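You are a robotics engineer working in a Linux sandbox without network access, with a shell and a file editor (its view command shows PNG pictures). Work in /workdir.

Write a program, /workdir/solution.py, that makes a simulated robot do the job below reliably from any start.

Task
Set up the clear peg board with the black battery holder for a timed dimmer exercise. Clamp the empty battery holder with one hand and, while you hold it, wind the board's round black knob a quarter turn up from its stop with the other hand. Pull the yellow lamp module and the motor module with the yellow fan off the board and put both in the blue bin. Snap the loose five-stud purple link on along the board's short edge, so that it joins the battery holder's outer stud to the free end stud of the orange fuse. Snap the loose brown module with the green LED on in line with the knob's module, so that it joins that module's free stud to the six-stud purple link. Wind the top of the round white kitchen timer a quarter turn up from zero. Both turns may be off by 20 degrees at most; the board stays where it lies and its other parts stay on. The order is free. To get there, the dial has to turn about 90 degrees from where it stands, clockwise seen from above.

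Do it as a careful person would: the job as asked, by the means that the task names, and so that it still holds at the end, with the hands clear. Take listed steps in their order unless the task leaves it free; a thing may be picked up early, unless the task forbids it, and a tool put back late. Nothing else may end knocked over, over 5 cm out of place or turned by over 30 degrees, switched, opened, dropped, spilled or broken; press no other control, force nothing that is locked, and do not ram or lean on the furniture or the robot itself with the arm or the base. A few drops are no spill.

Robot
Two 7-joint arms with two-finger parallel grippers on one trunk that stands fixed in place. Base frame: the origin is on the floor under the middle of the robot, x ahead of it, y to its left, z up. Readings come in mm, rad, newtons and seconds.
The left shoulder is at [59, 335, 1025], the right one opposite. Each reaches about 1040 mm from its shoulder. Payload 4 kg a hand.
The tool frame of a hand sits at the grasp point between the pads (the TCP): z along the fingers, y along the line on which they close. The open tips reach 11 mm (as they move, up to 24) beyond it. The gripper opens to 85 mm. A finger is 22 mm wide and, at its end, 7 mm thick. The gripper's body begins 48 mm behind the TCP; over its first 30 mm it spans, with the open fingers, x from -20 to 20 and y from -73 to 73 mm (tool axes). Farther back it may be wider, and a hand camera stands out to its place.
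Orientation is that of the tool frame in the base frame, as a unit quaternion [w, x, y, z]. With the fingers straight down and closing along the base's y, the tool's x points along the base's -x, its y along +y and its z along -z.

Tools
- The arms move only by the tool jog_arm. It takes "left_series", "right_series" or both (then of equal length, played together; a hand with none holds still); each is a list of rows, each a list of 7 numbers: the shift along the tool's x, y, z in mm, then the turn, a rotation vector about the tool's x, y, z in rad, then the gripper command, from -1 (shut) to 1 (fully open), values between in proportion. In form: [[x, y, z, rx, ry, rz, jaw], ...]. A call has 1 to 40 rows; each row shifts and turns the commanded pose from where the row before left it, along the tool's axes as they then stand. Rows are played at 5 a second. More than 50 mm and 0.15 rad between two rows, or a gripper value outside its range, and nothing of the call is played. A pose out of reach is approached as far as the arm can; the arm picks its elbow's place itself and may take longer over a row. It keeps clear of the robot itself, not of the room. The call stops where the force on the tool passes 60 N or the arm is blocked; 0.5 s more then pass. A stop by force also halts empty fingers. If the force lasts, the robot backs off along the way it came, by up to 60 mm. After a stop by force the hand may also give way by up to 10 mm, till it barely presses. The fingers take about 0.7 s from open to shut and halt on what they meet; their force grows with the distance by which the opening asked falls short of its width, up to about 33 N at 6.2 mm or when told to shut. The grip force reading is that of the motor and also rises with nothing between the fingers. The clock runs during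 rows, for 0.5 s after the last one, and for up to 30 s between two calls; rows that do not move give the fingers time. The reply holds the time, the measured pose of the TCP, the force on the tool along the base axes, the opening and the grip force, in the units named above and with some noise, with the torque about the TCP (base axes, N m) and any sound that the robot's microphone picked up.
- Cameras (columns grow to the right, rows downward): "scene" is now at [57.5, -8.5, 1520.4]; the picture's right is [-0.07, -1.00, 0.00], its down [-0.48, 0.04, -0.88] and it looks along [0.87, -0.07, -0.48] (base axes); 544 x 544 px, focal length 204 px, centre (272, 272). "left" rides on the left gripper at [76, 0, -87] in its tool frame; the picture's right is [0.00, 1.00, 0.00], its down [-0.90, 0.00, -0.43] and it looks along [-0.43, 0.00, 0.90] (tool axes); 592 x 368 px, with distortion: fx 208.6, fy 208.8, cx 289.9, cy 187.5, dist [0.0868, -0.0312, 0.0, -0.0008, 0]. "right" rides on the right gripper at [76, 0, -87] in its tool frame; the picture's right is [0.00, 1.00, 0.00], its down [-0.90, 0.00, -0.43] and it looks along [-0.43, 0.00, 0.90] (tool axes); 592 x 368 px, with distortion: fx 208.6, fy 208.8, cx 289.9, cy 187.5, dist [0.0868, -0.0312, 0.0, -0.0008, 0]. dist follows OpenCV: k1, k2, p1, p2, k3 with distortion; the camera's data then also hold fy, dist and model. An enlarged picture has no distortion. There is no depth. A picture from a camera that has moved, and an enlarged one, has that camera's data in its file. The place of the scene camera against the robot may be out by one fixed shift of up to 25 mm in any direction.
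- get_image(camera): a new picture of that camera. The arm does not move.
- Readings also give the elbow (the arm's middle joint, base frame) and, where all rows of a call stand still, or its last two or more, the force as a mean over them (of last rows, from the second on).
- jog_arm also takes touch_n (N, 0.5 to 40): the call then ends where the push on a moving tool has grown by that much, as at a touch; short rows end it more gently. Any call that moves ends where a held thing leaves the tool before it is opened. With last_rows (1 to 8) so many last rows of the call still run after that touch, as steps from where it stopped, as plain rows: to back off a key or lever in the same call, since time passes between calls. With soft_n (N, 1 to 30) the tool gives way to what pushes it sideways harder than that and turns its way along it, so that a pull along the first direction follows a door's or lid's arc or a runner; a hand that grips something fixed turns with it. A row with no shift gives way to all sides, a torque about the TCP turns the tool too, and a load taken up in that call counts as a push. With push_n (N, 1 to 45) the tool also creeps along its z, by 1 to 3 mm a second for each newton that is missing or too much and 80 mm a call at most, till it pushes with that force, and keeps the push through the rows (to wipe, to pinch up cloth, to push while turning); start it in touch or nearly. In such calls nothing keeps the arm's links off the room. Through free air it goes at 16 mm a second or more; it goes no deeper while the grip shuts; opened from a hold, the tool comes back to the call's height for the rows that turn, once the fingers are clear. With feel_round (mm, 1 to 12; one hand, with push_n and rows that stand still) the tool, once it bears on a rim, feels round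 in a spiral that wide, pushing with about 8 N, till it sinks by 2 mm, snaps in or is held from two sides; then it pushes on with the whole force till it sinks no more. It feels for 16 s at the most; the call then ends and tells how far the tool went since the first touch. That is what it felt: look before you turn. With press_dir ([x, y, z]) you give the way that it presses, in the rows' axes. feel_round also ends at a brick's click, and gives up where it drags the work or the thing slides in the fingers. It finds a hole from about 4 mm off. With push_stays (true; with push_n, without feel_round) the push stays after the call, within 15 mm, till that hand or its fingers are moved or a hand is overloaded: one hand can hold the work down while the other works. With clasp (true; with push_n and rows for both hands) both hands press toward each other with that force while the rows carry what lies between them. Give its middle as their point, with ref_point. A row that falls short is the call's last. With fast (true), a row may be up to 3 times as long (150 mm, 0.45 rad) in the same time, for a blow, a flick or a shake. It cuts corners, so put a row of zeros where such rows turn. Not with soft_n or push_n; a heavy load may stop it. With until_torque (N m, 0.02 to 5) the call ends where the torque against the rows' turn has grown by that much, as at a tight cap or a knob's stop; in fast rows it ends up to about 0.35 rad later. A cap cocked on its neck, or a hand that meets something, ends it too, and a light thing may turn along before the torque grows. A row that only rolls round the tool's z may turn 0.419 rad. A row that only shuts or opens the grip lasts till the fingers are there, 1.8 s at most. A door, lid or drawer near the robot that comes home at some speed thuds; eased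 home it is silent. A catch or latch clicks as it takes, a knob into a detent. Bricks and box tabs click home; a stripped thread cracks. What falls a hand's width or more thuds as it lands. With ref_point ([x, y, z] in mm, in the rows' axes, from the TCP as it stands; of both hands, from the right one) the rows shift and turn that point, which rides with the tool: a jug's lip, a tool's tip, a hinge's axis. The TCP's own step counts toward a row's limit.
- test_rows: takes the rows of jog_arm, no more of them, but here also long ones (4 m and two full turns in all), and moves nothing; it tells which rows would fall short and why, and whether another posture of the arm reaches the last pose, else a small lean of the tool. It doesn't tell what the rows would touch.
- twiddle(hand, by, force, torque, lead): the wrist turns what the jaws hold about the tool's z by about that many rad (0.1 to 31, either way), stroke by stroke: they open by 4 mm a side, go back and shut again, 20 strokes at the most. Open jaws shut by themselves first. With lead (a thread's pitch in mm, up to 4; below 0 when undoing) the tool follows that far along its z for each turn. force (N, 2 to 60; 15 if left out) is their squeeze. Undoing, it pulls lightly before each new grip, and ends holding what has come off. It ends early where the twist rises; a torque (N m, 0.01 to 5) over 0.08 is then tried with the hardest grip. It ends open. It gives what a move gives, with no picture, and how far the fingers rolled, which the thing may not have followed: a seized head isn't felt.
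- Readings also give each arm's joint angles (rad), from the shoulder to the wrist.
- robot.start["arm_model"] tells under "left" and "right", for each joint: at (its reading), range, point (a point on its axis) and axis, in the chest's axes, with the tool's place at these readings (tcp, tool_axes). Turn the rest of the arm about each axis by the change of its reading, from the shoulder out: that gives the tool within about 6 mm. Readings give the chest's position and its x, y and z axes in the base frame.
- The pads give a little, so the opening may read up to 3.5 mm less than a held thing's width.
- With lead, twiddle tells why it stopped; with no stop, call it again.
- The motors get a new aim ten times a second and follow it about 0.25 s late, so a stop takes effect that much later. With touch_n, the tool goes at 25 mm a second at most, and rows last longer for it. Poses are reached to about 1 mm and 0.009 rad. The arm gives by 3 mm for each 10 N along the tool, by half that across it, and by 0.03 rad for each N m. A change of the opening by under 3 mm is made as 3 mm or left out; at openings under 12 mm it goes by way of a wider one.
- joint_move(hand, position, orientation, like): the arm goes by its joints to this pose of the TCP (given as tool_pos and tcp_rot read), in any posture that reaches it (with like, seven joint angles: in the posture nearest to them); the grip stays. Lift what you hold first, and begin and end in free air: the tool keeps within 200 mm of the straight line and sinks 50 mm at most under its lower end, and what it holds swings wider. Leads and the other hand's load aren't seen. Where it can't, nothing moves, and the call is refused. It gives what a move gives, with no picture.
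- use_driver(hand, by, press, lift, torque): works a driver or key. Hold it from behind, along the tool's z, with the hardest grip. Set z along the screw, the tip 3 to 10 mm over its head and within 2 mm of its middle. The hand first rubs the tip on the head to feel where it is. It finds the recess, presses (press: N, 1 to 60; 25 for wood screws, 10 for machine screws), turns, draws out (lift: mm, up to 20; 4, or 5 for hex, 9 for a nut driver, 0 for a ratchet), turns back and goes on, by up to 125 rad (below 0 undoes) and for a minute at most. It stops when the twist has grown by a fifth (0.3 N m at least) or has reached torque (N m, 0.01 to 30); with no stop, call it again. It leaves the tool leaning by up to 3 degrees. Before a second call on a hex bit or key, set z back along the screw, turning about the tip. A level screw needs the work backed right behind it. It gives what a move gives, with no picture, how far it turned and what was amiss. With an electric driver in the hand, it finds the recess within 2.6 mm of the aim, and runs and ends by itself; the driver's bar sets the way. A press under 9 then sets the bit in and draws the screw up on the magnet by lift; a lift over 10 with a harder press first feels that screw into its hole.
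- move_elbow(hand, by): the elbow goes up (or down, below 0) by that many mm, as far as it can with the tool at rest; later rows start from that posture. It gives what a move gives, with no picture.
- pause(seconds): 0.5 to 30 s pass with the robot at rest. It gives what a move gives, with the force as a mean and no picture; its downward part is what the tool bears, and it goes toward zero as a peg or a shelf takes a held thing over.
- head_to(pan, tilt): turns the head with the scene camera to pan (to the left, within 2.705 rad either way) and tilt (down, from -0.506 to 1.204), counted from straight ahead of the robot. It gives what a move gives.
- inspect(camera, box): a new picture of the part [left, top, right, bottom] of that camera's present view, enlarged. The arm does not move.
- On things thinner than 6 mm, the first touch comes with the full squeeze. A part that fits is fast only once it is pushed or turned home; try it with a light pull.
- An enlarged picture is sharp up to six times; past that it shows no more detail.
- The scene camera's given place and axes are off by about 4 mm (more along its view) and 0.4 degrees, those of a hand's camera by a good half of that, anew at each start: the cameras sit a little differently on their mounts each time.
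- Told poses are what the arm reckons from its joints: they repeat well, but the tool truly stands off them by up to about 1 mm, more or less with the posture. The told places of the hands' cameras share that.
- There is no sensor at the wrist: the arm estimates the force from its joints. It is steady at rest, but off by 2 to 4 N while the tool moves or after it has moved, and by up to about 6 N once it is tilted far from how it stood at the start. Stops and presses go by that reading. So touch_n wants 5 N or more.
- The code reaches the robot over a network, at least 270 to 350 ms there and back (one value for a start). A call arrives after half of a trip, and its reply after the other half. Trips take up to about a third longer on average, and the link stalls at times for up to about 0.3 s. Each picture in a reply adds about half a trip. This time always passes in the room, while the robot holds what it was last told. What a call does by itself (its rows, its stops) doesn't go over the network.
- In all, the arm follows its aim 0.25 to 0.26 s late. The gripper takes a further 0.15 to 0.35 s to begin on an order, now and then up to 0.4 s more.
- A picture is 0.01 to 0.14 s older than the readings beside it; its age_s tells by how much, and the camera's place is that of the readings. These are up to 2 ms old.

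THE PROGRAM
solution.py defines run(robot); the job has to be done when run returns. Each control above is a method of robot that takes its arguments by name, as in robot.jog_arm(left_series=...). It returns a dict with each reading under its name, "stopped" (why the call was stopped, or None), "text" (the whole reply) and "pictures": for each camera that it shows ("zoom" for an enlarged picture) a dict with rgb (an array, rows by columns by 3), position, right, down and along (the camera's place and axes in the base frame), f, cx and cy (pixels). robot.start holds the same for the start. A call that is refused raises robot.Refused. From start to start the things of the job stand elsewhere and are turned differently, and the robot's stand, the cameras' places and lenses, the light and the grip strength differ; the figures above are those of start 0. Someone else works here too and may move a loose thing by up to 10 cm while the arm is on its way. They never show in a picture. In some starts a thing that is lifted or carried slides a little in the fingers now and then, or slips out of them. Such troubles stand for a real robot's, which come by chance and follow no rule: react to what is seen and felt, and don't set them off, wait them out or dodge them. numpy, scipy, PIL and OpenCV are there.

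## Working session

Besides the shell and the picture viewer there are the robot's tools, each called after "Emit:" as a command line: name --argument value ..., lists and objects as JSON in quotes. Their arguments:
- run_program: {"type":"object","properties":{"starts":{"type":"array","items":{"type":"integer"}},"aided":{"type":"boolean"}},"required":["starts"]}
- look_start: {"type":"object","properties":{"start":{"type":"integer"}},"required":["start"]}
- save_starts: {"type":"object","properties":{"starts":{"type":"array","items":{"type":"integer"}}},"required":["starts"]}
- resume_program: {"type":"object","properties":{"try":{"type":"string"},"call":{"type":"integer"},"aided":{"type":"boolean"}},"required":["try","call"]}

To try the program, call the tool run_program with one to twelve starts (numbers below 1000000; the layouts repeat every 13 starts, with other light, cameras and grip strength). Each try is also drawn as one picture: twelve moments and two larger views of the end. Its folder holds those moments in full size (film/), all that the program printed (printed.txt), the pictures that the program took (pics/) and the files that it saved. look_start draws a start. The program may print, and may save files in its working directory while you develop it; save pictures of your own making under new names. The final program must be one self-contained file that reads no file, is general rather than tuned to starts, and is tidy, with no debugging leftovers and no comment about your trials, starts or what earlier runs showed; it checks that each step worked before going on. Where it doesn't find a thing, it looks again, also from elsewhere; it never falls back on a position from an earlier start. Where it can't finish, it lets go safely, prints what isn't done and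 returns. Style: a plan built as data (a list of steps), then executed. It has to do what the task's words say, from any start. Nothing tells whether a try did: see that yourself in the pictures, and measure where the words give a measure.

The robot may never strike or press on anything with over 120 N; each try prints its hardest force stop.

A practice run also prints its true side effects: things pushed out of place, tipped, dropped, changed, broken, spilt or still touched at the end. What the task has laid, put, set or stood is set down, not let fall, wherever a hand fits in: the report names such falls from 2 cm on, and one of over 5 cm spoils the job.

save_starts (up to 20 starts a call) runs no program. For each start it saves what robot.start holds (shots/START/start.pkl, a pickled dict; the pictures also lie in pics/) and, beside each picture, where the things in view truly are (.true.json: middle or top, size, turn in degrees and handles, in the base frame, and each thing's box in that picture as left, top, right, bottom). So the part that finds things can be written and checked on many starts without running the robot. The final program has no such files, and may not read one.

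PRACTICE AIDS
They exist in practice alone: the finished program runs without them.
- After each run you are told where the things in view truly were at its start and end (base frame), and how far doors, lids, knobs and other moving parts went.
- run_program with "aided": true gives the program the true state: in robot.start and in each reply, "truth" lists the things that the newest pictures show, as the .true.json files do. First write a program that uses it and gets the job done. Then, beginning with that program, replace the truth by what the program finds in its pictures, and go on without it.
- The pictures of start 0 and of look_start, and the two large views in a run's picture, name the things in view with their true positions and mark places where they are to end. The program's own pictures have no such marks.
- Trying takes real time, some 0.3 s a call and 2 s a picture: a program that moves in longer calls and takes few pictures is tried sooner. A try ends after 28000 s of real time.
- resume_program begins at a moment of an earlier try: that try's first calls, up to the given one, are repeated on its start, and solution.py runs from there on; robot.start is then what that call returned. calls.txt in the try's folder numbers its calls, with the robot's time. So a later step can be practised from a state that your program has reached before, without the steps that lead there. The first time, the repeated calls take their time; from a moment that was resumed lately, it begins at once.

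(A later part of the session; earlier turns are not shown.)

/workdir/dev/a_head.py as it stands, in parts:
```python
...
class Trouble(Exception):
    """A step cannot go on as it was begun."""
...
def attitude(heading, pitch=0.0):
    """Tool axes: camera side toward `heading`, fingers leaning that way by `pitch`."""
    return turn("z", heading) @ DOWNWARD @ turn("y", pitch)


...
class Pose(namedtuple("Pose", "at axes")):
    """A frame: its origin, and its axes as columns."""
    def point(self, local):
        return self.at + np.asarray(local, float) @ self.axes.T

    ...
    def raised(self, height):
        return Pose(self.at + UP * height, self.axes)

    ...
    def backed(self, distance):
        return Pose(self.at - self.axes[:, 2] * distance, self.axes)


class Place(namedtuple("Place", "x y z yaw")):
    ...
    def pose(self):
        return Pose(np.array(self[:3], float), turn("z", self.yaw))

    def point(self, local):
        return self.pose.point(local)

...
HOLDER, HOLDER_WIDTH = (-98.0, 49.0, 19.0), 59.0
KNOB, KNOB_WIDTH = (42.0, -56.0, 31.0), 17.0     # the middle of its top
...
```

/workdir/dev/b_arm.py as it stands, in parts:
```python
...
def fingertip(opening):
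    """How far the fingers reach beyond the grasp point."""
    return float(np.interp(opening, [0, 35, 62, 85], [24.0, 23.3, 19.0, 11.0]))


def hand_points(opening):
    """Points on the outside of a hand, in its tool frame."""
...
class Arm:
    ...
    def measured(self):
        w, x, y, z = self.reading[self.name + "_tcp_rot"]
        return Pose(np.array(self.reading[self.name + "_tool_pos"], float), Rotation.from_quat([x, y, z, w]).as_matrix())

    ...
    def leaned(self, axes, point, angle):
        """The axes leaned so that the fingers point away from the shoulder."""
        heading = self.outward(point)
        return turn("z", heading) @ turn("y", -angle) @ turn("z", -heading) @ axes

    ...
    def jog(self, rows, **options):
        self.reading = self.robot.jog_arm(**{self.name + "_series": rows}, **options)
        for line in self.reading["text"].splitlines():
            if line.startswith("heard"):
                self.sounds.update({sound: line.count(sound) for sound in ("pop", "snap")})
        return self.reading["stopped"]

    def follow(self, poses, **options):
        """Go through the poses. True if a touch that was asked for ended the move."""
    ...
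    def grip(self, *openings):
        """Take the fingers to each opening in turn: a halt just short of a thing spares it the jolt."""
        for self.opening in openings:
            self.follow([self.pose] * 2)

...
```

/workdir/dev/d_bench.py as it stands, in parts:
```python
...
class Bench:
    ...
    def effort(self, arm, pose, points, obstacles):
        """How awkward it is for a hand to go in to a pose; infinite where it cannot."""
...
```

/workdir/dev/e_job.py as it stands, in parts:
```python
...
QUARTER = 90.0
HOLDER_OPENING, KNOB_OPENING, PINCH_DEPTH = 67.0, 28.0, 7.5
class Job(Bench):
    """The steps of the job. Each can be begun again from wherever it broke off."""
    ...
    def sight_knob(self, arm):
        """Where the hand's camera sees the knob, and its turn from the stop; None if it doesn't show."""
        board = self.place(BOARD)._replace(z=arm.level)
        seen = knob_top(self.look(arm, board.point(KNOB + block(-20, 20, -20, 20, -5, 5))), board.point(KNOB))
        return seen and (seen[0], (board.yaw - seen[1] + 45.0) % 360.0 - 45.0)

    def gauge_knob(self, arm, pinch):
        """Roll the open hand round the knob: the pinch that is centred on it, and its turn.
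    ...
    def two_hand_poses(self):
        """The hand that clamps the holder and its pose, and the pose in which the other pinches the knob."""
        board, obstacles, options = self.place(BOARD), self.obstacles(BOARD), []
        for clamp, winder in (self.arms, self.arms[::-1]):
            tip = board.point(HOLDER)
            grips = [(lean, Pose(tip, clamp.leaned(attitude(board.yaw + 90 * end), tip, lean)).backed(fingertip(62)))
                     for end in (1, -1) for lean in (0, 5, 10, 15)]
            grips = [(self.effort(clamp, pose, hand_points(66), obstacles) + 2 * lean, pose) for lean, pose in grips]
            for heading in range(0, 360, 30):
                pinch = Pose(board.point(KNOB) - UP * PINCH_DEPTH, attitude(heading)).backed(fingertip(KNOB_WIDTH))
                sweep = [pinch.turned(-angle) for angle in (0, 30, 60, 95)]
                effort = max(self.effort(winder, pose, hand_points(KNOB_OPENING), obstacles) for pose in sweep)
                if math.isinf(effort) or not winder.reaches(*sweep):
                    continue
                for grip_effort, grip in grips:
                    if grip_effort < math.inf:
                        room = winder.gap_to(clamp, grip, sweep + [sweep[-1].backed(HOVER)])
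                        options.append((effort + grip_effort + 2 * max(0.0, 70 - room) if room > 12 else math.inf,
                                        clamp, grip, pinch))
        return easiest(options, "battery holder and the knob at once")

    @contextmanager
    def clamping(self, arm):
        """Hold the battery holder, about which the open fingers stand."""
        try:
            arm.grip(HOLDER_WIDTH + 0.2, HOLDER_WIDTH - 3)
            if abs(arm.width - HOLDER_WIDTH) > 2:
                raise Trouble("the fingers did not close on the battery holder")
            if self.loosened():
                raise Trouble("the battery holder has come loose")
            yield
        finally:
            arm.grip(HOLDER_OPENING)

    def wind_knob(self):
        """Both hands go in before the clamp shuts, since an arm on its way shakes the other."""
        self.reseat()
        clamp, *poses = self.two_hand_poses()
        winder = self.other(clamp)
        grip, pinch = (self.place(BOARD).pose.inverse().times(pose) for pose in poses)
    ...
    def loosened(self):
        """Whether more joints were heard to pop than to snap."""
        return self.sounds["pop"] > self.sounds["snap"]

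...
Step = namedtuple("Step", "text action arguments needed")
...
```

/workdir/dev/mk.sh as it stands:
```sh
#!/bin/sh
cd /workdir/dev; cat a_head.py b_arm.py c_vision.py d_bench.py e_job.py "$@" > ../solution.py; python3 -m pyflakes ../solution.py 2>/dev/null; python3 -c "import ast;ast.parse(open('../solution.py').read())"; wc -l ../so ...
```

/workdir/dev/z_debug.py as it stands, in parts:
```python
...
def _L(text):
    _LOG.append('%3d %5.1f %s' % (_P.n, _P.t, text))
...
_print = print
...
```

```bash
cd /workdir/dev; cat > y_exp.py <<'E'

RES = {}
def settle2(arm, pose):
    errs = []
    arm.follow([pose.raised(3)] * 2 + [pose] * 4)
    for k in range(7):
        e = (arm.measured.at - pose.at) * [1, 1, 0]; errs.append(round(float(np.linalg.norm(e)), 1))
        if errs[-1] < 0.33: break
        push = -e / np.linalg.norm(e) * (0.9 + 0.25 * (k % 3))
        arm.follow([Pose(pose.at + push, pose.axes)] * 3 + [pose] * 3)
    return errs
def exp_turn(self, arm, pinch):
    v = self.variant
    pinch, turned = self.gauge_knob(arm, pinch)
    sign = -1 if turned < 60 else 1
    start = pinch if sign < 0 else pinch.turned(-QUARTER)
    amount = 90 if sign < 0 else min(90, turned - 8)
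    arm.line(start)
    n0 = self.sounds['pop']; marks = ''
    def note(t):
        nonlocal n0, marks
        marks += t * (self.sounds['pop'] - n0); n0 = self.sounds['pop']
    end = start.turned(sign * amount)
    if v == 'top':
        top = start.raised(PINCH_DEPTH + 0.4)
        arm.line(top.raised(8)); arm.grip(0.0); arm.line(top.raised(3)); errs = [0]
        arm.line(top.raised(-4), 1.0, touch_n=5); note('T'); arm.push(8); note('P')
        p0 = arm.measured.at; e0 = np.array(arm.reading[arm.name + '_elbow'])
        arm.push(8, [[0, 0, 0, 0, 0, float(-sign * math.radians(amount) / 12), -1.0]] * 12); note('R')
        p1 = arm.measured.at; e1 = np.array(arm.reading[arm.name + '_elbow'])
        arm.line(arm.pose.raised(22), 4.0); arm.pose = arm.measured; note('O'); arm.grip(KNOB_OPENING); arm.line(end.raised(12)); arm.line(end, 5.0)
    else:
        errs = settle2(arm, start)
        arm.grip(KNOB_WIDTH + 2.6, KNOB_WIDTH - 0.7); note('C')
        p0 = arm.measured.at; e0 = np.array(arm.reading[arm.name + '_elbow'])
        if v == 'base': arm.line(end)
        elif v == 'fast':
            arm.jog([[0, 0, 0, 0, 0, float(-sign * math.radians(amount) / 4), arm.opening / 42.5 - 1]] * 4); arm.pose = end
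        else:
            q = list(arm.reading[arm.name + '_joint angles']); q[6] += -sign * math.radians(amount) * arm.side
            x, y, z, w = Rotation.from_matrix(end.axes).as_quat()
            arm.reading = self.robot.joint_move(hand=arm.name, position=[float(a) for a in end.at], orientation=[float(w), float(x), float(y), float(z)], like=[float(a) for a in q]); arm.pose = end
            for line in arm.reading['text'].splitlines():
                if line.startswith('heard'): self.sounds.update({s: line.count(s) for s in ('pop', 'snap')})
        note('R'); p1 = arm.measured.at; e1 = np.array(arm.reading[arm.name + '_elbow'])
        arm.grip(KNOB_OPENING); note('O')
    seen = self.sight_knob(arm); got = abs(seen[1] - turned) if seen else -1
    _L('EXP %s %s errs %s moved %s elbow %.0f turned %.0f/%.0f' % (v, marks or '-', errs, p1 - p0, np.linalg.norm(e1 - e0), got, amount))
    RES.setdefault(v, []).append((marks or '-') + '%+.0f' % (got - amount))
Job.turn_knob = exp_turn
def trial(job, v):
    job.variant = v; job.wind_knob()
def show(job):
    _print(RES)
PLAN = [s for s in PLAN if s.action in (Job.find_things, Job.calibrate_hand)] + [Step(v, trial, (v,), False) for k in range(3) for v in np.roll(['base', 'fast', 'joint', 'top'], k).tolist()] + [Step('show', show, (), False), PLAN[-1]]
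ATTEMPTS = 2
E
sed -i "s/_print('sounds', .*/_print('sounds', ' '.join(l[l.index('heard') + 7:-2].replace('pop', 'P').replace('snap', 'S').replace(', ', '') + '@%.0f' % float(l.split()[1]) for l in _LOG if 'heard' in l))/" z_debug.py; ./mk.sh y_exp.py z_debug.py
```

```text
1533 ../solution.py
```

Emit:
run_program --starts '[28,30,33,31]'

```text
start 28: the program ran to its end; ended at 1122 s after 498 calls; force stops 0; side effects: none; picture: runs/048_start28/film.png
truly, at the start (base frame, mm): battery holder middle [636.0, -31.0, 915.0], turned -168.0 degrees; dimmer knob middle [477.0, 41.0, 924.0], turned to 0.0 degrees (shut 0.0, open 270.0); lamp module middle [544.0, -2.0, 928.0], turned -168.0 degrees; spares bin middle [864.0, -118.0, 962.0], turned 72.0 degrees; fan motor middle [434.0, -26.0, 929.0], turned -168.0 degrees; practice board middle [530.0, -5.0, 904.0], turned -168.0 degrees; dial middle [573.0, -218.0, 948.0], turned to 0.0 degrees (shut 0.0, open 355.0); fan middle [434.0, -26.0, 950.0], turned to -0.0 degrees (shut 0.0, open 360.0); medium link middle [444.0, 62.0, 917.0], turned -168.0 degrees; fan key middle [422.0, 29.0, 920.0], slid to -0.0 (shut 0.0, open 3.0); push key module middle [422.0, 29.0, 911.0], turned -168.0 degrees; dimmer module middle [477.0, 41.0, 911.0], turned -168.0 degrees; green led module middle [478.0, -200.0, 906.0], turned 0.0 degrees; medium link middle [553.0, 86.0, 917.0], turned -168.0 degrees; lamp switch module middle [532.0, 53.0, 910.0], turned -168.0 degrees; six-stud link middle [509.0, -38.0, 910.0], turned -168.0 degrees
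truly, at the end (base frame, mm): battery holder middle [636.0, -32.0, 915.0], turned -168.0 degrees; dimmer knob middle [477.0, 42.0, 924.0], turned to 0.0 degrees (shut 0.0, open 270.0); lamp module middle [543.0, -1.0, 928.0], turned -168.0 degrees; spares bin middle [864.0, -118.0, 962.0], turned 72.0 degrees; fan motor middle [433.0, -24.0, 929.0], turned -168.0 degrees; practice board middle [529.0, -4.0, 904.0], turned -168.0 degrees; dial middle [573.0, -218.0, 948.0], turned to 0.0 degrees (shut 0.0, open 355.0); battery middle [528.0, -442.0, 911.0], turned -4.0 degrees; magnifying glass middle [498.0, 630.0, 909.0], turned -80.0 degrees; battery middle [544.0, -404.0, 911.0], turned 2.0 degrees; battery tray middle [536.0, -385.0, 910.0], turned 0.0 degrees; battery middle [543.0, -366.0, 911.0], turned 2.0 degrees; battery middle [534.0, -328.0, 911.0], turned 0.0 degrees; microfibre cloth middle [554.0, -666.0, 903.0], its own corners [[383.0, -502.0, 903.0], [392.0, -826.0, 904.0], [715.0, -823.0, 903.0], [706.0, -500.0, 905.0]], 100% lying open; green led module middle [478.0, -200.0, 906.0], turned 0.0 degrees
truly, parts that move: dimmer knob turns from 0 (shut) to 270 (open) degrees: 0 at the start, 0 to 89.7 on the way, 0 at the end; dial turns from 0 (shut) to 355 (open) degrees: 0 at the start, 0 to 0 on the way, 0 at the end; fan turns from 0 (shut) to 360 (open) degrees: -0 at the start, -0 to -0 on the way, 0 at the end; fan key slides from 0 (shut) to 3 (open) mm: -0 at the start, -0 to -0 on the way, -0 at the end; lamp switch slides from 0 (shut) to 6 (open) mm: 0 at the start, 0 to 0 on the way, 0 at the end; front bay spring slides from 0 (shut) to 3 (open) mm: -0 at the start, -0 to -0 on the way, -0 at the end; back bay spring slides from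 0 (shut) to 3 (open) mm: -0 at the start, -0 to -0 on the way, -0 at the end
366 top: the battery holder has come loose
{'base': ['O-2', 'O+4', '--0'], 'fast': ['C+6', 'O+0', 'R+6'], 'joint': ['O+0', 'R+4', 'O+0'], 'top': ['RR+6', '--0', '-+5']}
1122 All steps are done.
sounds P@132 S@160 P@212 S@250 P@296 S@328 P@354 S@385 P@418 PP@433 S@472 S@486 S@507 P@629 S@661 P@705 S@733 S@822 P@883 S@914 P@1102

start 30: the program ran to its end; ended at 1002 s after 474 calls; force stops 0; side effects: none; picture: runs/048_start30/film.png
truly, at the start (base frame, mm): battery holder middle [429.0, 131.0, 915.0], turned -44.0 degrees; dimmer knob middle [459.0, -42.0, 924.0], turned to 0.0 degrees (shut 0.0, open 270.0); lamp module middle [457.0, 38.0, 928.0], turned -43.0 degrees; spares bin middle [870.0, -93.0, 962.0], turned -160.0 degrees; fan motor middle [538.0, -39.0, 929.0], turned -43.0 degrees; practice board middle [467.0, 28.0, 904.0], turned -43.0 degrees; dial middle [747.0, -395.0, 948.0], turned to 0.0 degrees (shut 0.0, open 355.0); fuse module middle [338.0, 35.0, 910.0], turned -43.0 degrees; medium link middle [379.0, -4.0, 917.0], turned -43.0 degrees; medium link middle [460.0, -81.0, 917.0], turned -43.0 degrees; lamp switch module middle [418.0, -3.0, 910.0], turned -43.0 degrees; fan key middle [500.0, -80.0, 920.0], slid to -0.0 (shut 0.0, open 3.0); dimmer module middle [459.0, -42.0, 911.0], turned -43.0 degrees; six-stud link middle [507.0, 29.0, 910.0], turned -43.0 degrees; push key module middle [500.0, -80.0, 911.0], turned -43.0 degrees; fan middle [538.0, -39.0, 950.0], turned to -0.0 degrees (shut 0.0, open 360.0)
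truly, at the end (base frame, mm): battery holder middle [430.0, 132.0, 915.0], turned -42.0 degrees; dimmer knob middle [463.0, -40.0, 924.0], turned to 0.1 degrees (shut 0.0, open 270.0); lamp module middle [459.0, 39.0, 928.0], turned -42.0 degrees; spares bin middle [870.0, -93.0, 962.0], turned -160.0 degrees; fan motor middle [542.0, -36.0, 929.0], turned -42.0 degrees; practice board middle [470.0, 30.0, 904.0], turned -42.0 degrees; dial middle [747.0, -395.0, 948.0], turned to 0.0 degrees (shut 0.0, open 355.0); magnifying glass middle [448.0, 580.0, 909.0], turned -80.0 degrees; battery middle [581.0, -492.0, 911.0], turned -4.0 degrees; battery middle [597.0, -454.0, 911.0], turned 2.0 degrees; battery tray middle [589.0, -435.0, 910.0], turned 0.0 degrees; battery middle [596.0, -416.0, 911.0], turned 2.0 degrees; battery middle [587.0, -378.0, 911.0], turned 0.0 degrees; green led module middle [531.0, -250.0, 906.0], turned 0.0 degrees; microfibre cloth middle [504.0, -716.0, 903.0], its own corners [[333.0, -552.0, 903.0], [342.0, -876.0, 904.0], [665.0, -873.0, 903.0], [656.0, -550.0, 905.0]], 100% lying open
truly, parts that move: dimmer knob turns from 0 (shut) to 270 (open) degrees: 0 at the start, 0 to 89.9 on the way, 0.1 at the end; dial turns from 0 (shut) to 355 (open) degrees: 0 at the start, 0 to 0 on the way, 0 at the end; fan key slides from 0 (shut) to 3 (open) mm: -0 at the start, -0 to -0 on the way, -0 at the end; fan turns from 0 (shut) to 360 (open) degrees: -0 at the start, -0 to -0 on the way, 0 at the end; front bay spring slides from 0 (shut) to 3 (open) mm: -0 at the start, -0 to -0 on the way, -0 at the end; lamp switch slides from 0 (shut) to 6 (open) mm: 0 at the start, 0 to 0 on the way, 0 at the end; back bay spring slides from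 0 (shut) to 3 (open) mm: -0 at the start, -0 to -0 on the way, -0 at the end
{'base': ['CC+2', '-+7', 'RR+4'], 'fast': ['R+7', 'RR+0', 'C+6'], 'joint': ['-+2', '--3', '-+0'], 'top': ['R+5', 'R+2', 'R+7']}
1002 All steps are done.
sounds PP@127 S@130 S@160 P@204 S@234 P@345 S@380 P@424 S@456 PP@558 P@562 S@586 S@599 S@620 P@787 S@821 PP@864 S@910 S@931 P@982

start 33: the program ran to its end; ended at 1397 s after 619 calls; force stops 0; side effects: dimmer was pushed out of place; rail c came off; dimmer came off; picture: runs/048_start33/film.png
truly, at the start (base frame, mm): battery holder middle [555.0, 1.0, 915.0], turned 177.0 degrees; dimmer knob middle [419.0, 112.0, 924.0], turned to 0.0 degrees (shut 0.0, open 270.0); lamp module middle [473.0, 53.0, 928.0], turned 178.0 degrees; spares bin middle [781.0, -115.0, 962.0], turned 176.0 degrees; fan motor middle [361.0, 58.0, 929.0], turned 178.0 degrees; practice board middle [459.0, 54.0, 904.0], turned 178.0 degrees; dial middle [599.0, -367.0, 948.0], turned to 0.0 degrees (shut 0.0, open 355.0); fan middle [361.0, 58.0, 950.0], turned to -0.0 degrees (shut 0.0, open 360.0); fan key middle [364.0, 114.0, 920.0], slid to -0.0 (shut 0.0, open 3.0); medium link middle [393.0, 141.0, 917.0], turned 178.0 degrees; push key module middle [364.0, 114.0, 911.0], turned 178.0 degrees; green led module middle [402.0, -150.0, 906.0], turned 0.0 degrees; dimmer module middle [419.0, 112.0, 911.0], turned 178.0 degrees; lamp switch module middle [475.0, 109.0, 910.0], turned 178.0 degrees; six-stud link middle [430.0, 27.0, 910.0], turned 178.0 degrees; medium link middle [505.0, 136.0, 917.0], turned 178.0 degrees
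truly, at the end (base frame, mm): battery holder middle [556.0, 2.0, 915.0], turned 176.0 degrees; dimmer knob middle [429.0, 114.0, 924.0], turned to 22.0 degrees (shut 0.0, open 270.0); lamp module middle [476.0, 56.0, 928.0], turned 176.0 degrees; spares bin middle [781.0, -115.0, 962.0], turned 176.0 degrees; fan motor middle [364.0, 65.0, 929.0], turned 176.0 degrees; practice board middle [462.0, 58.0, 904.0], turned 176.0 degrees; dial middle [599.0, -367.0, 948.0], turned to 0.0 degrees (shut 0.0, open 355.0); battery middle [452.0, -392.0, 911.0], turned -4.0 degrees; battery middle [468.0, -354.0, 911.0], turned 2.0 degrees; battery tray middle [460.0, -335.0, 910.0], turned 0.0 degrees; battery middle [467.0, -316.0, 911.0], turned 2.0 degrees; magnifying glass middle [448.0, 680.0, 909.0], turned -80.0 degrees; battery middle [458.0, -278.0, 911.0], turned 0.0 degrees; microfibre cloth middle [504.0, -616.0, 903.0], its own corners [[333.0, -452.0, 903.0], [342.0, -776.0, 904.0], [665.0, -773.0, 903.0], [656.0, -450.0, 905.0]], 100% lying open; five-stud link middle [532.0, 280.0, 905.0], turned 0.0 degrees; kitchen timer middle [599.0, -367.0, 917.0], turned -70.0 degrees
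truly, parts that move: dimmer knob turns from 0 (shut) to 270 (open) degrees: 0 at the start, 0 to 88.9 on the way, 22 at the end; dial turns from 0 (shut) to 355 (open) degrees: 0 at the start, 0 to 0 on the way, 0 at the end; fan turns from 0 (shut) to 360 (open) degrees: -0 at the start, -0 to -0 on the way, -0 at the end; fan key slides from 0 (shut) to 3 (open) mm: -0 at the start, -0 to -0 on the way, -0 at the end; lamp switch slides from 0 (shut) to 6 (open) mm: 0 at the start, 0 to 0 on the way, 0 at the end; front bay spring slides from 0 (shut) to 3 (open) mm: -0 at the start, -0 to -0 on the way, -0 at the end; back bay spring slides from 0 (shut) to 3 (open) mm: -0 at the start, -0 to -0 on the way, -0 at the end
{'base': ['CC-2', 'CR+7', 'R-14'], 'fast': ['CRR+7', 'CCCR-16', '-+0'], 'joint': ['RR+0', 'R-69', '-+2'], 'top': ['-+5', 'RR-2', '--74']}
1397 All steps are done.
sounds PP@135 S@188 S@211 P@265 PP@267 S@302 S@316 S@338 S@454 S@476 P@594 PP@611 S@613 S@650 S@691 P@761 P@764 S@798 S@840 PPP@906 P@909 S@942 S@1092 P@1291 S@1325

start 31: the program ran to its end; ended at 939 s after 382 calls; force stops 0; side effects: practice board was pushed out of place; picture: runs/048_start31/film.png
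truly, at the start (base frame, mm): battery holder middle [404.0, 57.0, 915.0], turned 78.0 degrees; dimmer knob middle [536.0, 172.0, 924.0], turned to 0.0 degrees (shut 0.0, open 270.0); lamp module middle [469.0, 129.0, 928.0], turned 78.0 degrees; spares bin middle [817.0, 171.0, 962.0], turned 70.0 degrees; fan motor middle [493.0, 239.0, 929.0], turned 78.0 degrees; practice board middle [472.0, 143.0, 904.0], turned 78.0 degrees; dial middle [856.0, -119.0, 948.0], turned to 0.0 degrees (shut 0.0, open 355.0); fan middle [493.0, 239.0, 950.0], turned to -0.0 degrees (shut 0.0, open 360.0); six-stud link middle [451.0, 176.0, 910.0], turned 78.0 degrees; fuse module middle [533.0, 29.0, 910.0], turned 78.0 degrees; lamp switch module middle [524.0, 117.0, 910.0], turned 78.0 degrees; dimmer module middle [536.0, 172.0, 911.0], turned 78.0 degrees; green led module middle [513.0, -200.0, 906.0], turned 0.0 degrees; fan key middle [547.0, 227.0, 920.0], slid to -0.0 (shut 0.0, open 3.0); medium link middle [545.0, 84.0, 917.0], turned 78.0 degrees; push key module middle [547.0, 227.0, 911.0], turned 78.0 degrees
truly, at the end (base frame, mm): battery holder middle [448.0, 162.0, 915.0], turned 74.0 degrees; dimmer knob middle [588.0, 266.0, 924.0], turned to 0.0 degrees (shut 0.0, open 270.0); lamp module middle [519.0, 229.0, 928.0], turned 74.0 degrees; spares bin middle [817.0, 171.0, 962.0], turned 70.0 degrees; fan motor middle [550.0, 336.0, 929.0], turned 74.0 degrees; practice board middle [522.0, 242.0, 904.0], turned 74.0 degrees; dial middle [856.0, -119.0, 948.0], turned to 0.0 degrees (shut 0.0, open 355.0); magnifying glass middle [448.0, 630.0, 909.0], turned -80.0 degrees; fan middle [550.0, 336.0, 950.0], turned to -0.0 degrees (shut 0.0, open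 360.0); battery middle [563.0, -442.0, 911.0], turned -4.0 degrees; six-stud link middle [504.0, 277.0, 910.0], turned 74.0 degrees; battery middle [579.0, -404.0, 911.0], turned 2.0 degrees; microfibre cloth middle [504.0, -666.0, 903.0], its own corners [[333.0, -502.0, 903.0], [342.0, -826.0, 904.0], [665.0, -823.0, 903.0], [656.0, -500.0, 905.0]], 100% lying open; battery tray middle [571.0, -385.0, 910.0], turned 0.0 degrees; battery middle [578.0, -366.0, 911.0], turned 2.0 degrees; battery middle [569.0, -328.0, 911.0], turned 0.0 degrees
truly, parts that move: dimmer knob turns from 0 (shut) to 270 (open) degrees: 0 at the start, 0 to 86.7 on the way, 0 at the end; dial turns from 0 (shut) to 355 (open) degrees: 0 at the start, 0 to 0 on the way, 0 at the end; fan turns from 0 (shut) to 360 (open) degrees: -0 at the start, -0 to -0 on the way, -0 at the end; fan key slides from 0 (shut) to 3 (open) mm: -0 at the start, -0 to -0 on the way, -0 at the end; lamp switch slides from 0 (shut) to 6 (open) mm: 0 at the start, 0 to 0 on the way, 0 at the end; front bay spring slides from 0 (shut) to 3 (open) mm: -0 at the start, -0 to -0 on the way, -0 at the end; back bay spring slides from 0 (shut) to 3 (open) mm: -0 at the start, -0 to -0 on the way, -0 at the end
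106 base: the fingers did not close on the battery holder
134 base: the fingers did not close on the battery holder
169 fast: the fingers did not close on the battery holder
197 fast: the fingers did not close on the battery holder
233 joint: the fingers did not close on the battery holder
262 joint: the fingers did not close on the battery holder
298 top: the fingers did not close on the battery holder
326 top: the fingers did not close on the battery holder
363 top: the fingers did not close on the battery holder
391 top: the fingers did not close on the battery holder
427 base: the fingers did not close on the battery holder
455 base: the fingers did not close on the battery holder
491 fast: the fingers did not close on the battery holder
567 joint: the fingers did not close on the battery holder
594 joint: the fingers did not close on the battery holder
631 joint: the fingers did not close on the battery holder
659 joint: the fingers did not close on the battery holder
842 base: the fingers did not close on the battery holder
870 base: the fingers did not close on the battery holder
906 fast: the fingers did not close on the battery holder
933 fast: the fingers did not close on the battery holder
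{'fast': ['--2'], 'top': ['RR+7']}
939 Not done: base; fast; joint; top; top; base; joint; joint; base; fast
sounds PP@709 S@711 S@803
```

```bash
cd /workdir/runs; sed -n '/== base/,$p' 048_start31/log.txt | head -16 | cut -c1-150 | tr -s ' '; grep MEASURE 048_start31/log.txt | cut -c1-80 | head -8;  grep -h EXP 048_start{28,30,33}/log.txt | cut -c10-140 | tr -s ' '
```

```text
 29 74.1 == base 
 30 79.9 jog r n=22 p=[ 388.1 40.2 1005.1] F=[ 1.3 0.8 -0.5] w=66.6 g=0 q7=-0.99 
 31 79.9 MEASURE r peg board ok [472. 143.9 899.7 77.8] truth None
 32 82.4 jog r n=2 p=[391.5 45.5 985.3] F=[2.4 0.9 0.1] w=66.6 g=0 q7=-0.99 
 33 85.4 jog r n=11 {'touch_n': 8.0} p=[400. 54.8 938.6] F=[1.6 0.6 1.3] w=67.3 g=1 q7=-0.98 
 34 89.7 jog l n=15 p=[ 535.8 172.5 1015.8] F=[ 0. 0.1 -0.9] w=27.9 g=0 q7=0.79 
 35 93.3 jog l n=14 {'touch_n': 8.0} p=[535.1 173.1 944.8] F=[ 0.8 0.1 -1.8] w=27.9 g=0 q7=0.81 
 36 94.9 jog r n=2 p=[400. 54.5 939.2] F=[ 0.8 -0.3 3.6] w=59.5 g=1 q7=-0.98 
 37 96.6 jog r n=2 p=[400.2 54.8 939.6] F=[0.3 0.6 4.2] w=56.8 g=1 q7=-0.97 
 38 98.6 jog r n=2 p=[400.2 54.6 939.6] F=[ 0.9 1.4 -0.9] w=67.7 g=0 q7=-0.97 
 39 100.6 jog l n=6 p=[ 535.6 172.7 1015.7] F=[ 1.3 0.2 -3.5] w=27.9 g=0 q7=0.78 
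 40 104.4 jog l n=15 p=[ 300.6 470.2 1179.8] F=[ 0.7 -1.5 -1.7] w=27.9 g=0 q7=0.46 
 41 106.2 jog r n=5 p=[391.2 45.2 986.8] F=[ 1.2 1.1 -1.1] w=67.7 g=0 q7=-0.99 
 41 106.2 PRINT base: the fingers did not close on the battery holder
 42 108.3 jog r n=3 p=[ 389.2 41.7 1003.7] F=[ 0.2 0.6 -1.5] w=67.7 g=0 q7=-1.01 
 43 108.3 MEASURE r peg board ok [473.2 146.3 899.7 77.7] truth None
 31  79.9 MEASURE r peg board ok [472.  143.9 899.7  77.8] truth None
 43 108.3 MEASURE r peg board ok [473.2 146.3 899.7  77.7] truth None
 56 144.0 MEASURE r peg board ok [474.6 149.1 899.7  77.5] truth None
 68 171.0 MEASURE r peg board ok [477.  153.4 899.7  77.2] truth None
 81 206.7 MEASURE r peg board ok [478.8 156.5 899.7  76.9] truth None
 93 235.1 MEASURE r peg board ok [481.1 161.4 899.7  76.8] truth None
106 271.8 MEASURE r peg board ok [483.  164.8 899.7  76.7] truth None
118 299.7 MEASURE r peg board ok [485.  169.  899.7  76.6] truth None
 EXP base O errs [0.8, 0.8, 0.7, 0.6, 0.6, 0.5, 0.5] moved [0.4 0. 0.1] elbow 53 turned 88/90
 EXP fast C errs [0.6, 0.6, 0.5, 0.5, 0.4, 0.3] moved [ 0.1 -1. 0.3] elbow 179 turned 88/82
 EXP joint O errs [0.2] moved [-0.2 0.1 -0.2] elbow 23 turned 90/90
 EXP top RR errs [0] moved [ 0.2 -0.4 -0.1] elbow 47 turned 88/82
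 EXP top - errs [0] moved [ 0.4 -0.4 -0.1] elbow 80 turned 90/90
 EXP base O errs [1.5, 1.4, 1.6, 1.5, 1.5, 1.4, 1.4] moved [ 0.9 -0.4 0.2] elbow 59 turned 86/82
 EXP fast O errs [0.3] moved [-0.3 -0.2 0.3] elbow 178 turned 90/90
 EXP joint R errs [0.6, 0.6, 0.5, 0.4, 0.3] moved [-0.4 0.1 0.4] elbow 1 turned 86/82
 EXP joint O errs [1.1, 1.2, 1.0, 0.9, 0.9, 1.2, 1.1] moved [ 0.4 -0.7 -0.3] elbow 1 turned 90/90
 EXP top - errs [0] moved [ 1. -0.1 0.1] elbow 45 turned 88/83
6 EXP base - errs [1.1, 1.0, 1.0, 0.9, 0.9, 0.9, 0.9] moved [-0.5 -0.1 -0.1] elbow 49 turned 90/90
7 EXP fast R errs [0.9, 0.9, 1.1, 0.9, 0.9, 0.8, 1.0] moved [-0.8 -1.6 0.5] elbow 175 turned 90/84
 EXP base CC errs [0.6, 0.6, 0.6, 0.5, 0.4, 0.3] moved [ 0.1 -0.2 -0.2] elbow 55 turned 92/90
 EXP fast R errs [0.5, 0.3] moved [0.4 0.4 0.8] elbow 199 turned 92/85
 EXP joint - errs [1.6, 1.6, 1.7, 1.8, 1.7, 1.7, 1.3] moved [0.8 1.1 0. ] elbow 21 turned 92/90
 EXP top R errs [0] moved [0.4 0.2 0.1] elbow 60 turned 90/85
 EXP top R errs [0] moved [0.3 0.4 0. ] elbow 80 turned 92/90
 EXP base - errs [0.2] moved [-0.1 0.3 0.1] elbow 62 turned 90/83
 EXP fast RR errs [0.6, 0.6, 0.6, 0.5, 0.5, 0.3] moved [ 0.2 -0.5 -0.2] elbow 181 turned 90/90
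 EXP joint - errs [0.5, 0.5, 0.4, 0.3] moved [0.2 0.5 0.1] elbow 3 turned 78/81
 EXP joint - errs [0.6, 0.5, 0.4, 0.7, 0.5, 0.3] moved [-0.1 -0.7 0.1] elbow 3 turned 90/90
 EXP top R errs [0] moved [-0.5 0.2 0.1] elbow 47 turned 90/83
 EXP base RR errs [0.8, 0.1] moved [ 0. -0.1 0.2] elbow 56 turned 94/90
 EXP fast C errs [0.6, 0.5, 0.5, 0.4, 0.4, 0.3] moved [ 0.8 -0.1 0.7] elbow 195 turned 90/84
 EXP base CC errs [0.5, 0.5, 0.5, 0.8, 0.6, 0.5, 0.9] moved [-0.4 0.3 0.1] elbow 36 turned 88/90
 EXP fast CRR errs [0.2] moved [ 0.1 -0.9 -0.2] elbow 125 turned 88/81
 EXP joint RR errs [0.5, 0.4, 0.3] moved [ 0.2 0.2 -0.2] elbow 18 turned 90/90
 EXP top - errs [0] moved [0. 0.7 0.1] elbow 42 turned 88/83
 EXP top RR errs [0] moved [-1. -0.3 -0.2] elbow 74 turned 88/90
 EXP base CR errs [1.2, 1.2, 0.6, 0.6, 0.8, 0.9, 0.7] moved [ 0.1 0. -0.2] elbow 49 turned 88/81
 EXP fast CCCR errs [1.4, 1.5, 1.4, 1.5, 1.5, 0.9, 0.9] moved [-0.2 0. 0.1] elbow 156 turned 74/90
3 EXP joint R errs [0.4, 0.4, 0.4, 0.3] moved [0.7 0.1 0. ] elbow 2 turned -1/68
5 EXP joint - errs [0.4, 0.4, 0.3] moved [-0.1 0.3 -0.2] elbow 2 turned 92/90
6 EXP top - errs [0] moved [1.4 0.4 0.2] elbow 34 turned 14/88
7 EXP base R errs [0.0] moved [0.1 0.8 0.4] elbow 35 turned 62/76
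0 EXP fast - errs [0.5, 0.5, 0.4, 0.4, 0.3] moved [ 0.4 -0.4 -0.1] elbow 174 turned 90/90
```

```bash
cd /workdir/dev; python3 - <<'E'
def sub(f,a,b):
    s=open(f).read(); assert s.count(a)==1,(f,a,s.count(a)); open(f,'w').write(s.replace(a,b))
sub('e_job.py','''            tip = board.point(HOLDER)
            grips = [(lean, Pose(tip, clamp.leaned(attitude(board.yaw + 90 * end), tip, lean)).backed(fingertip(62)))
                     for end in (1, -1) for lean in (0, 5, 10, 15)]
            grips = [(self.effort(clamp, pose, hand_points(66), obstacles) + 2 * lean, pose) for lean, pose in grips]
''','''            grips = [(pitch, Pose(board.point(HOLDER), attitude(board.yaw + 90 * end, pitch)).backed(fingertip(HOLDER_WIDTH)))
                     for end in (1, -1) for pitch in range(-24, 25, 8)]
            grips = [(self.effort(clamp, pose, hand_points(HOLDER_OPENING), obstacles) + abs(pitch), pose)
                     for pitch, pose in grips]
''')
s=open('y_exp.py').read()
a=s.index("    if v == 'top':"); b=s.index("    else:\n        errs = settle2")
s=s[:a]+'''    if v[0] == 't':
        top = start.raised(PINCH_DEPTH + 0.4)
        arm.line(top.raised(8)); arm.grip(0.0); arm.line(top.raised(3))
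        arm.line(top.raised(-4), 1.0, touch_n=5); note('T'); F = lambda: arm.reading[arm.name + '_contact_force'][2]; errs = [F()]
        p0 = arm.measured.at; e0 = np.array(arm.reading[arm.name + '_elbow'])
        if v == 'tj':
            q = list(arm.reading[arm.name + '_joint angles']); q[6] += -sign * math.radians(amount) * arm.side
            x, y, z, w = Rotation.from_matrix(end.axes).as_quat()
            arm.reading = self.robot.joint_move(hand=arm.name, position=[float(p0[0]), float(p0[1]), float(p0[2] - 1.2)], orientation=[float(w), float(x), float(y), float(z)], like=[float(a) for a in q]); arm.pose = arm.measured
            for line in arm.reading['text'].splitlines():
                if line.startswith('heard'): self.sounds.update({s: line.count(s) for s in ('pop', 'snap')})
        else:
            f = float(v[1:]); arm.push(f); note('P'); errs.append(F())
            arm.push(f, [[0, 0, 0, 0, 0, float(-sign * math.radians(amount) / 12), -1.0]] * 12)
        note('R'); errs.append(F())
        p1 = arm.measured.at; e1 = np.array(arm.reading[arm.name + '_elbow'])
        arm.line(arm.pose.raised(22), 4.0); arm.pose = arm.measured; note('O'); arm.grip(KNOB_OPENING); arm.line(end.raised(12)); arm.line(end, 5.0)
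'''+s[b:]
s=s.replace("if v == 'base': arm.line(end)","if v in ('base', 'light'): arm.line(end)")
s=s.replace("['base', 'fast', 'joint', 'top']","['t3', 't5', 'tj', 'light']")
s=s.replace("def trial(job, v):\n","""@contextmanager
def clamping(self, arm):
    try:
        arm.grip(*((61.5, 58.3) if self.variant == 'light' else (59.2, 56.0)))
        if self.loosened(): raise Trouble('holder loose')
        yield
    finally:
        arm.grip(HOLDER_OPENING)
Job.clamping = clamping
def trial(job, v):
""")
open('y_exp.py','w').write(s)
E
./mk.sh y_exp.py z_debug.py
```

```text
1551 ../solution.py
```

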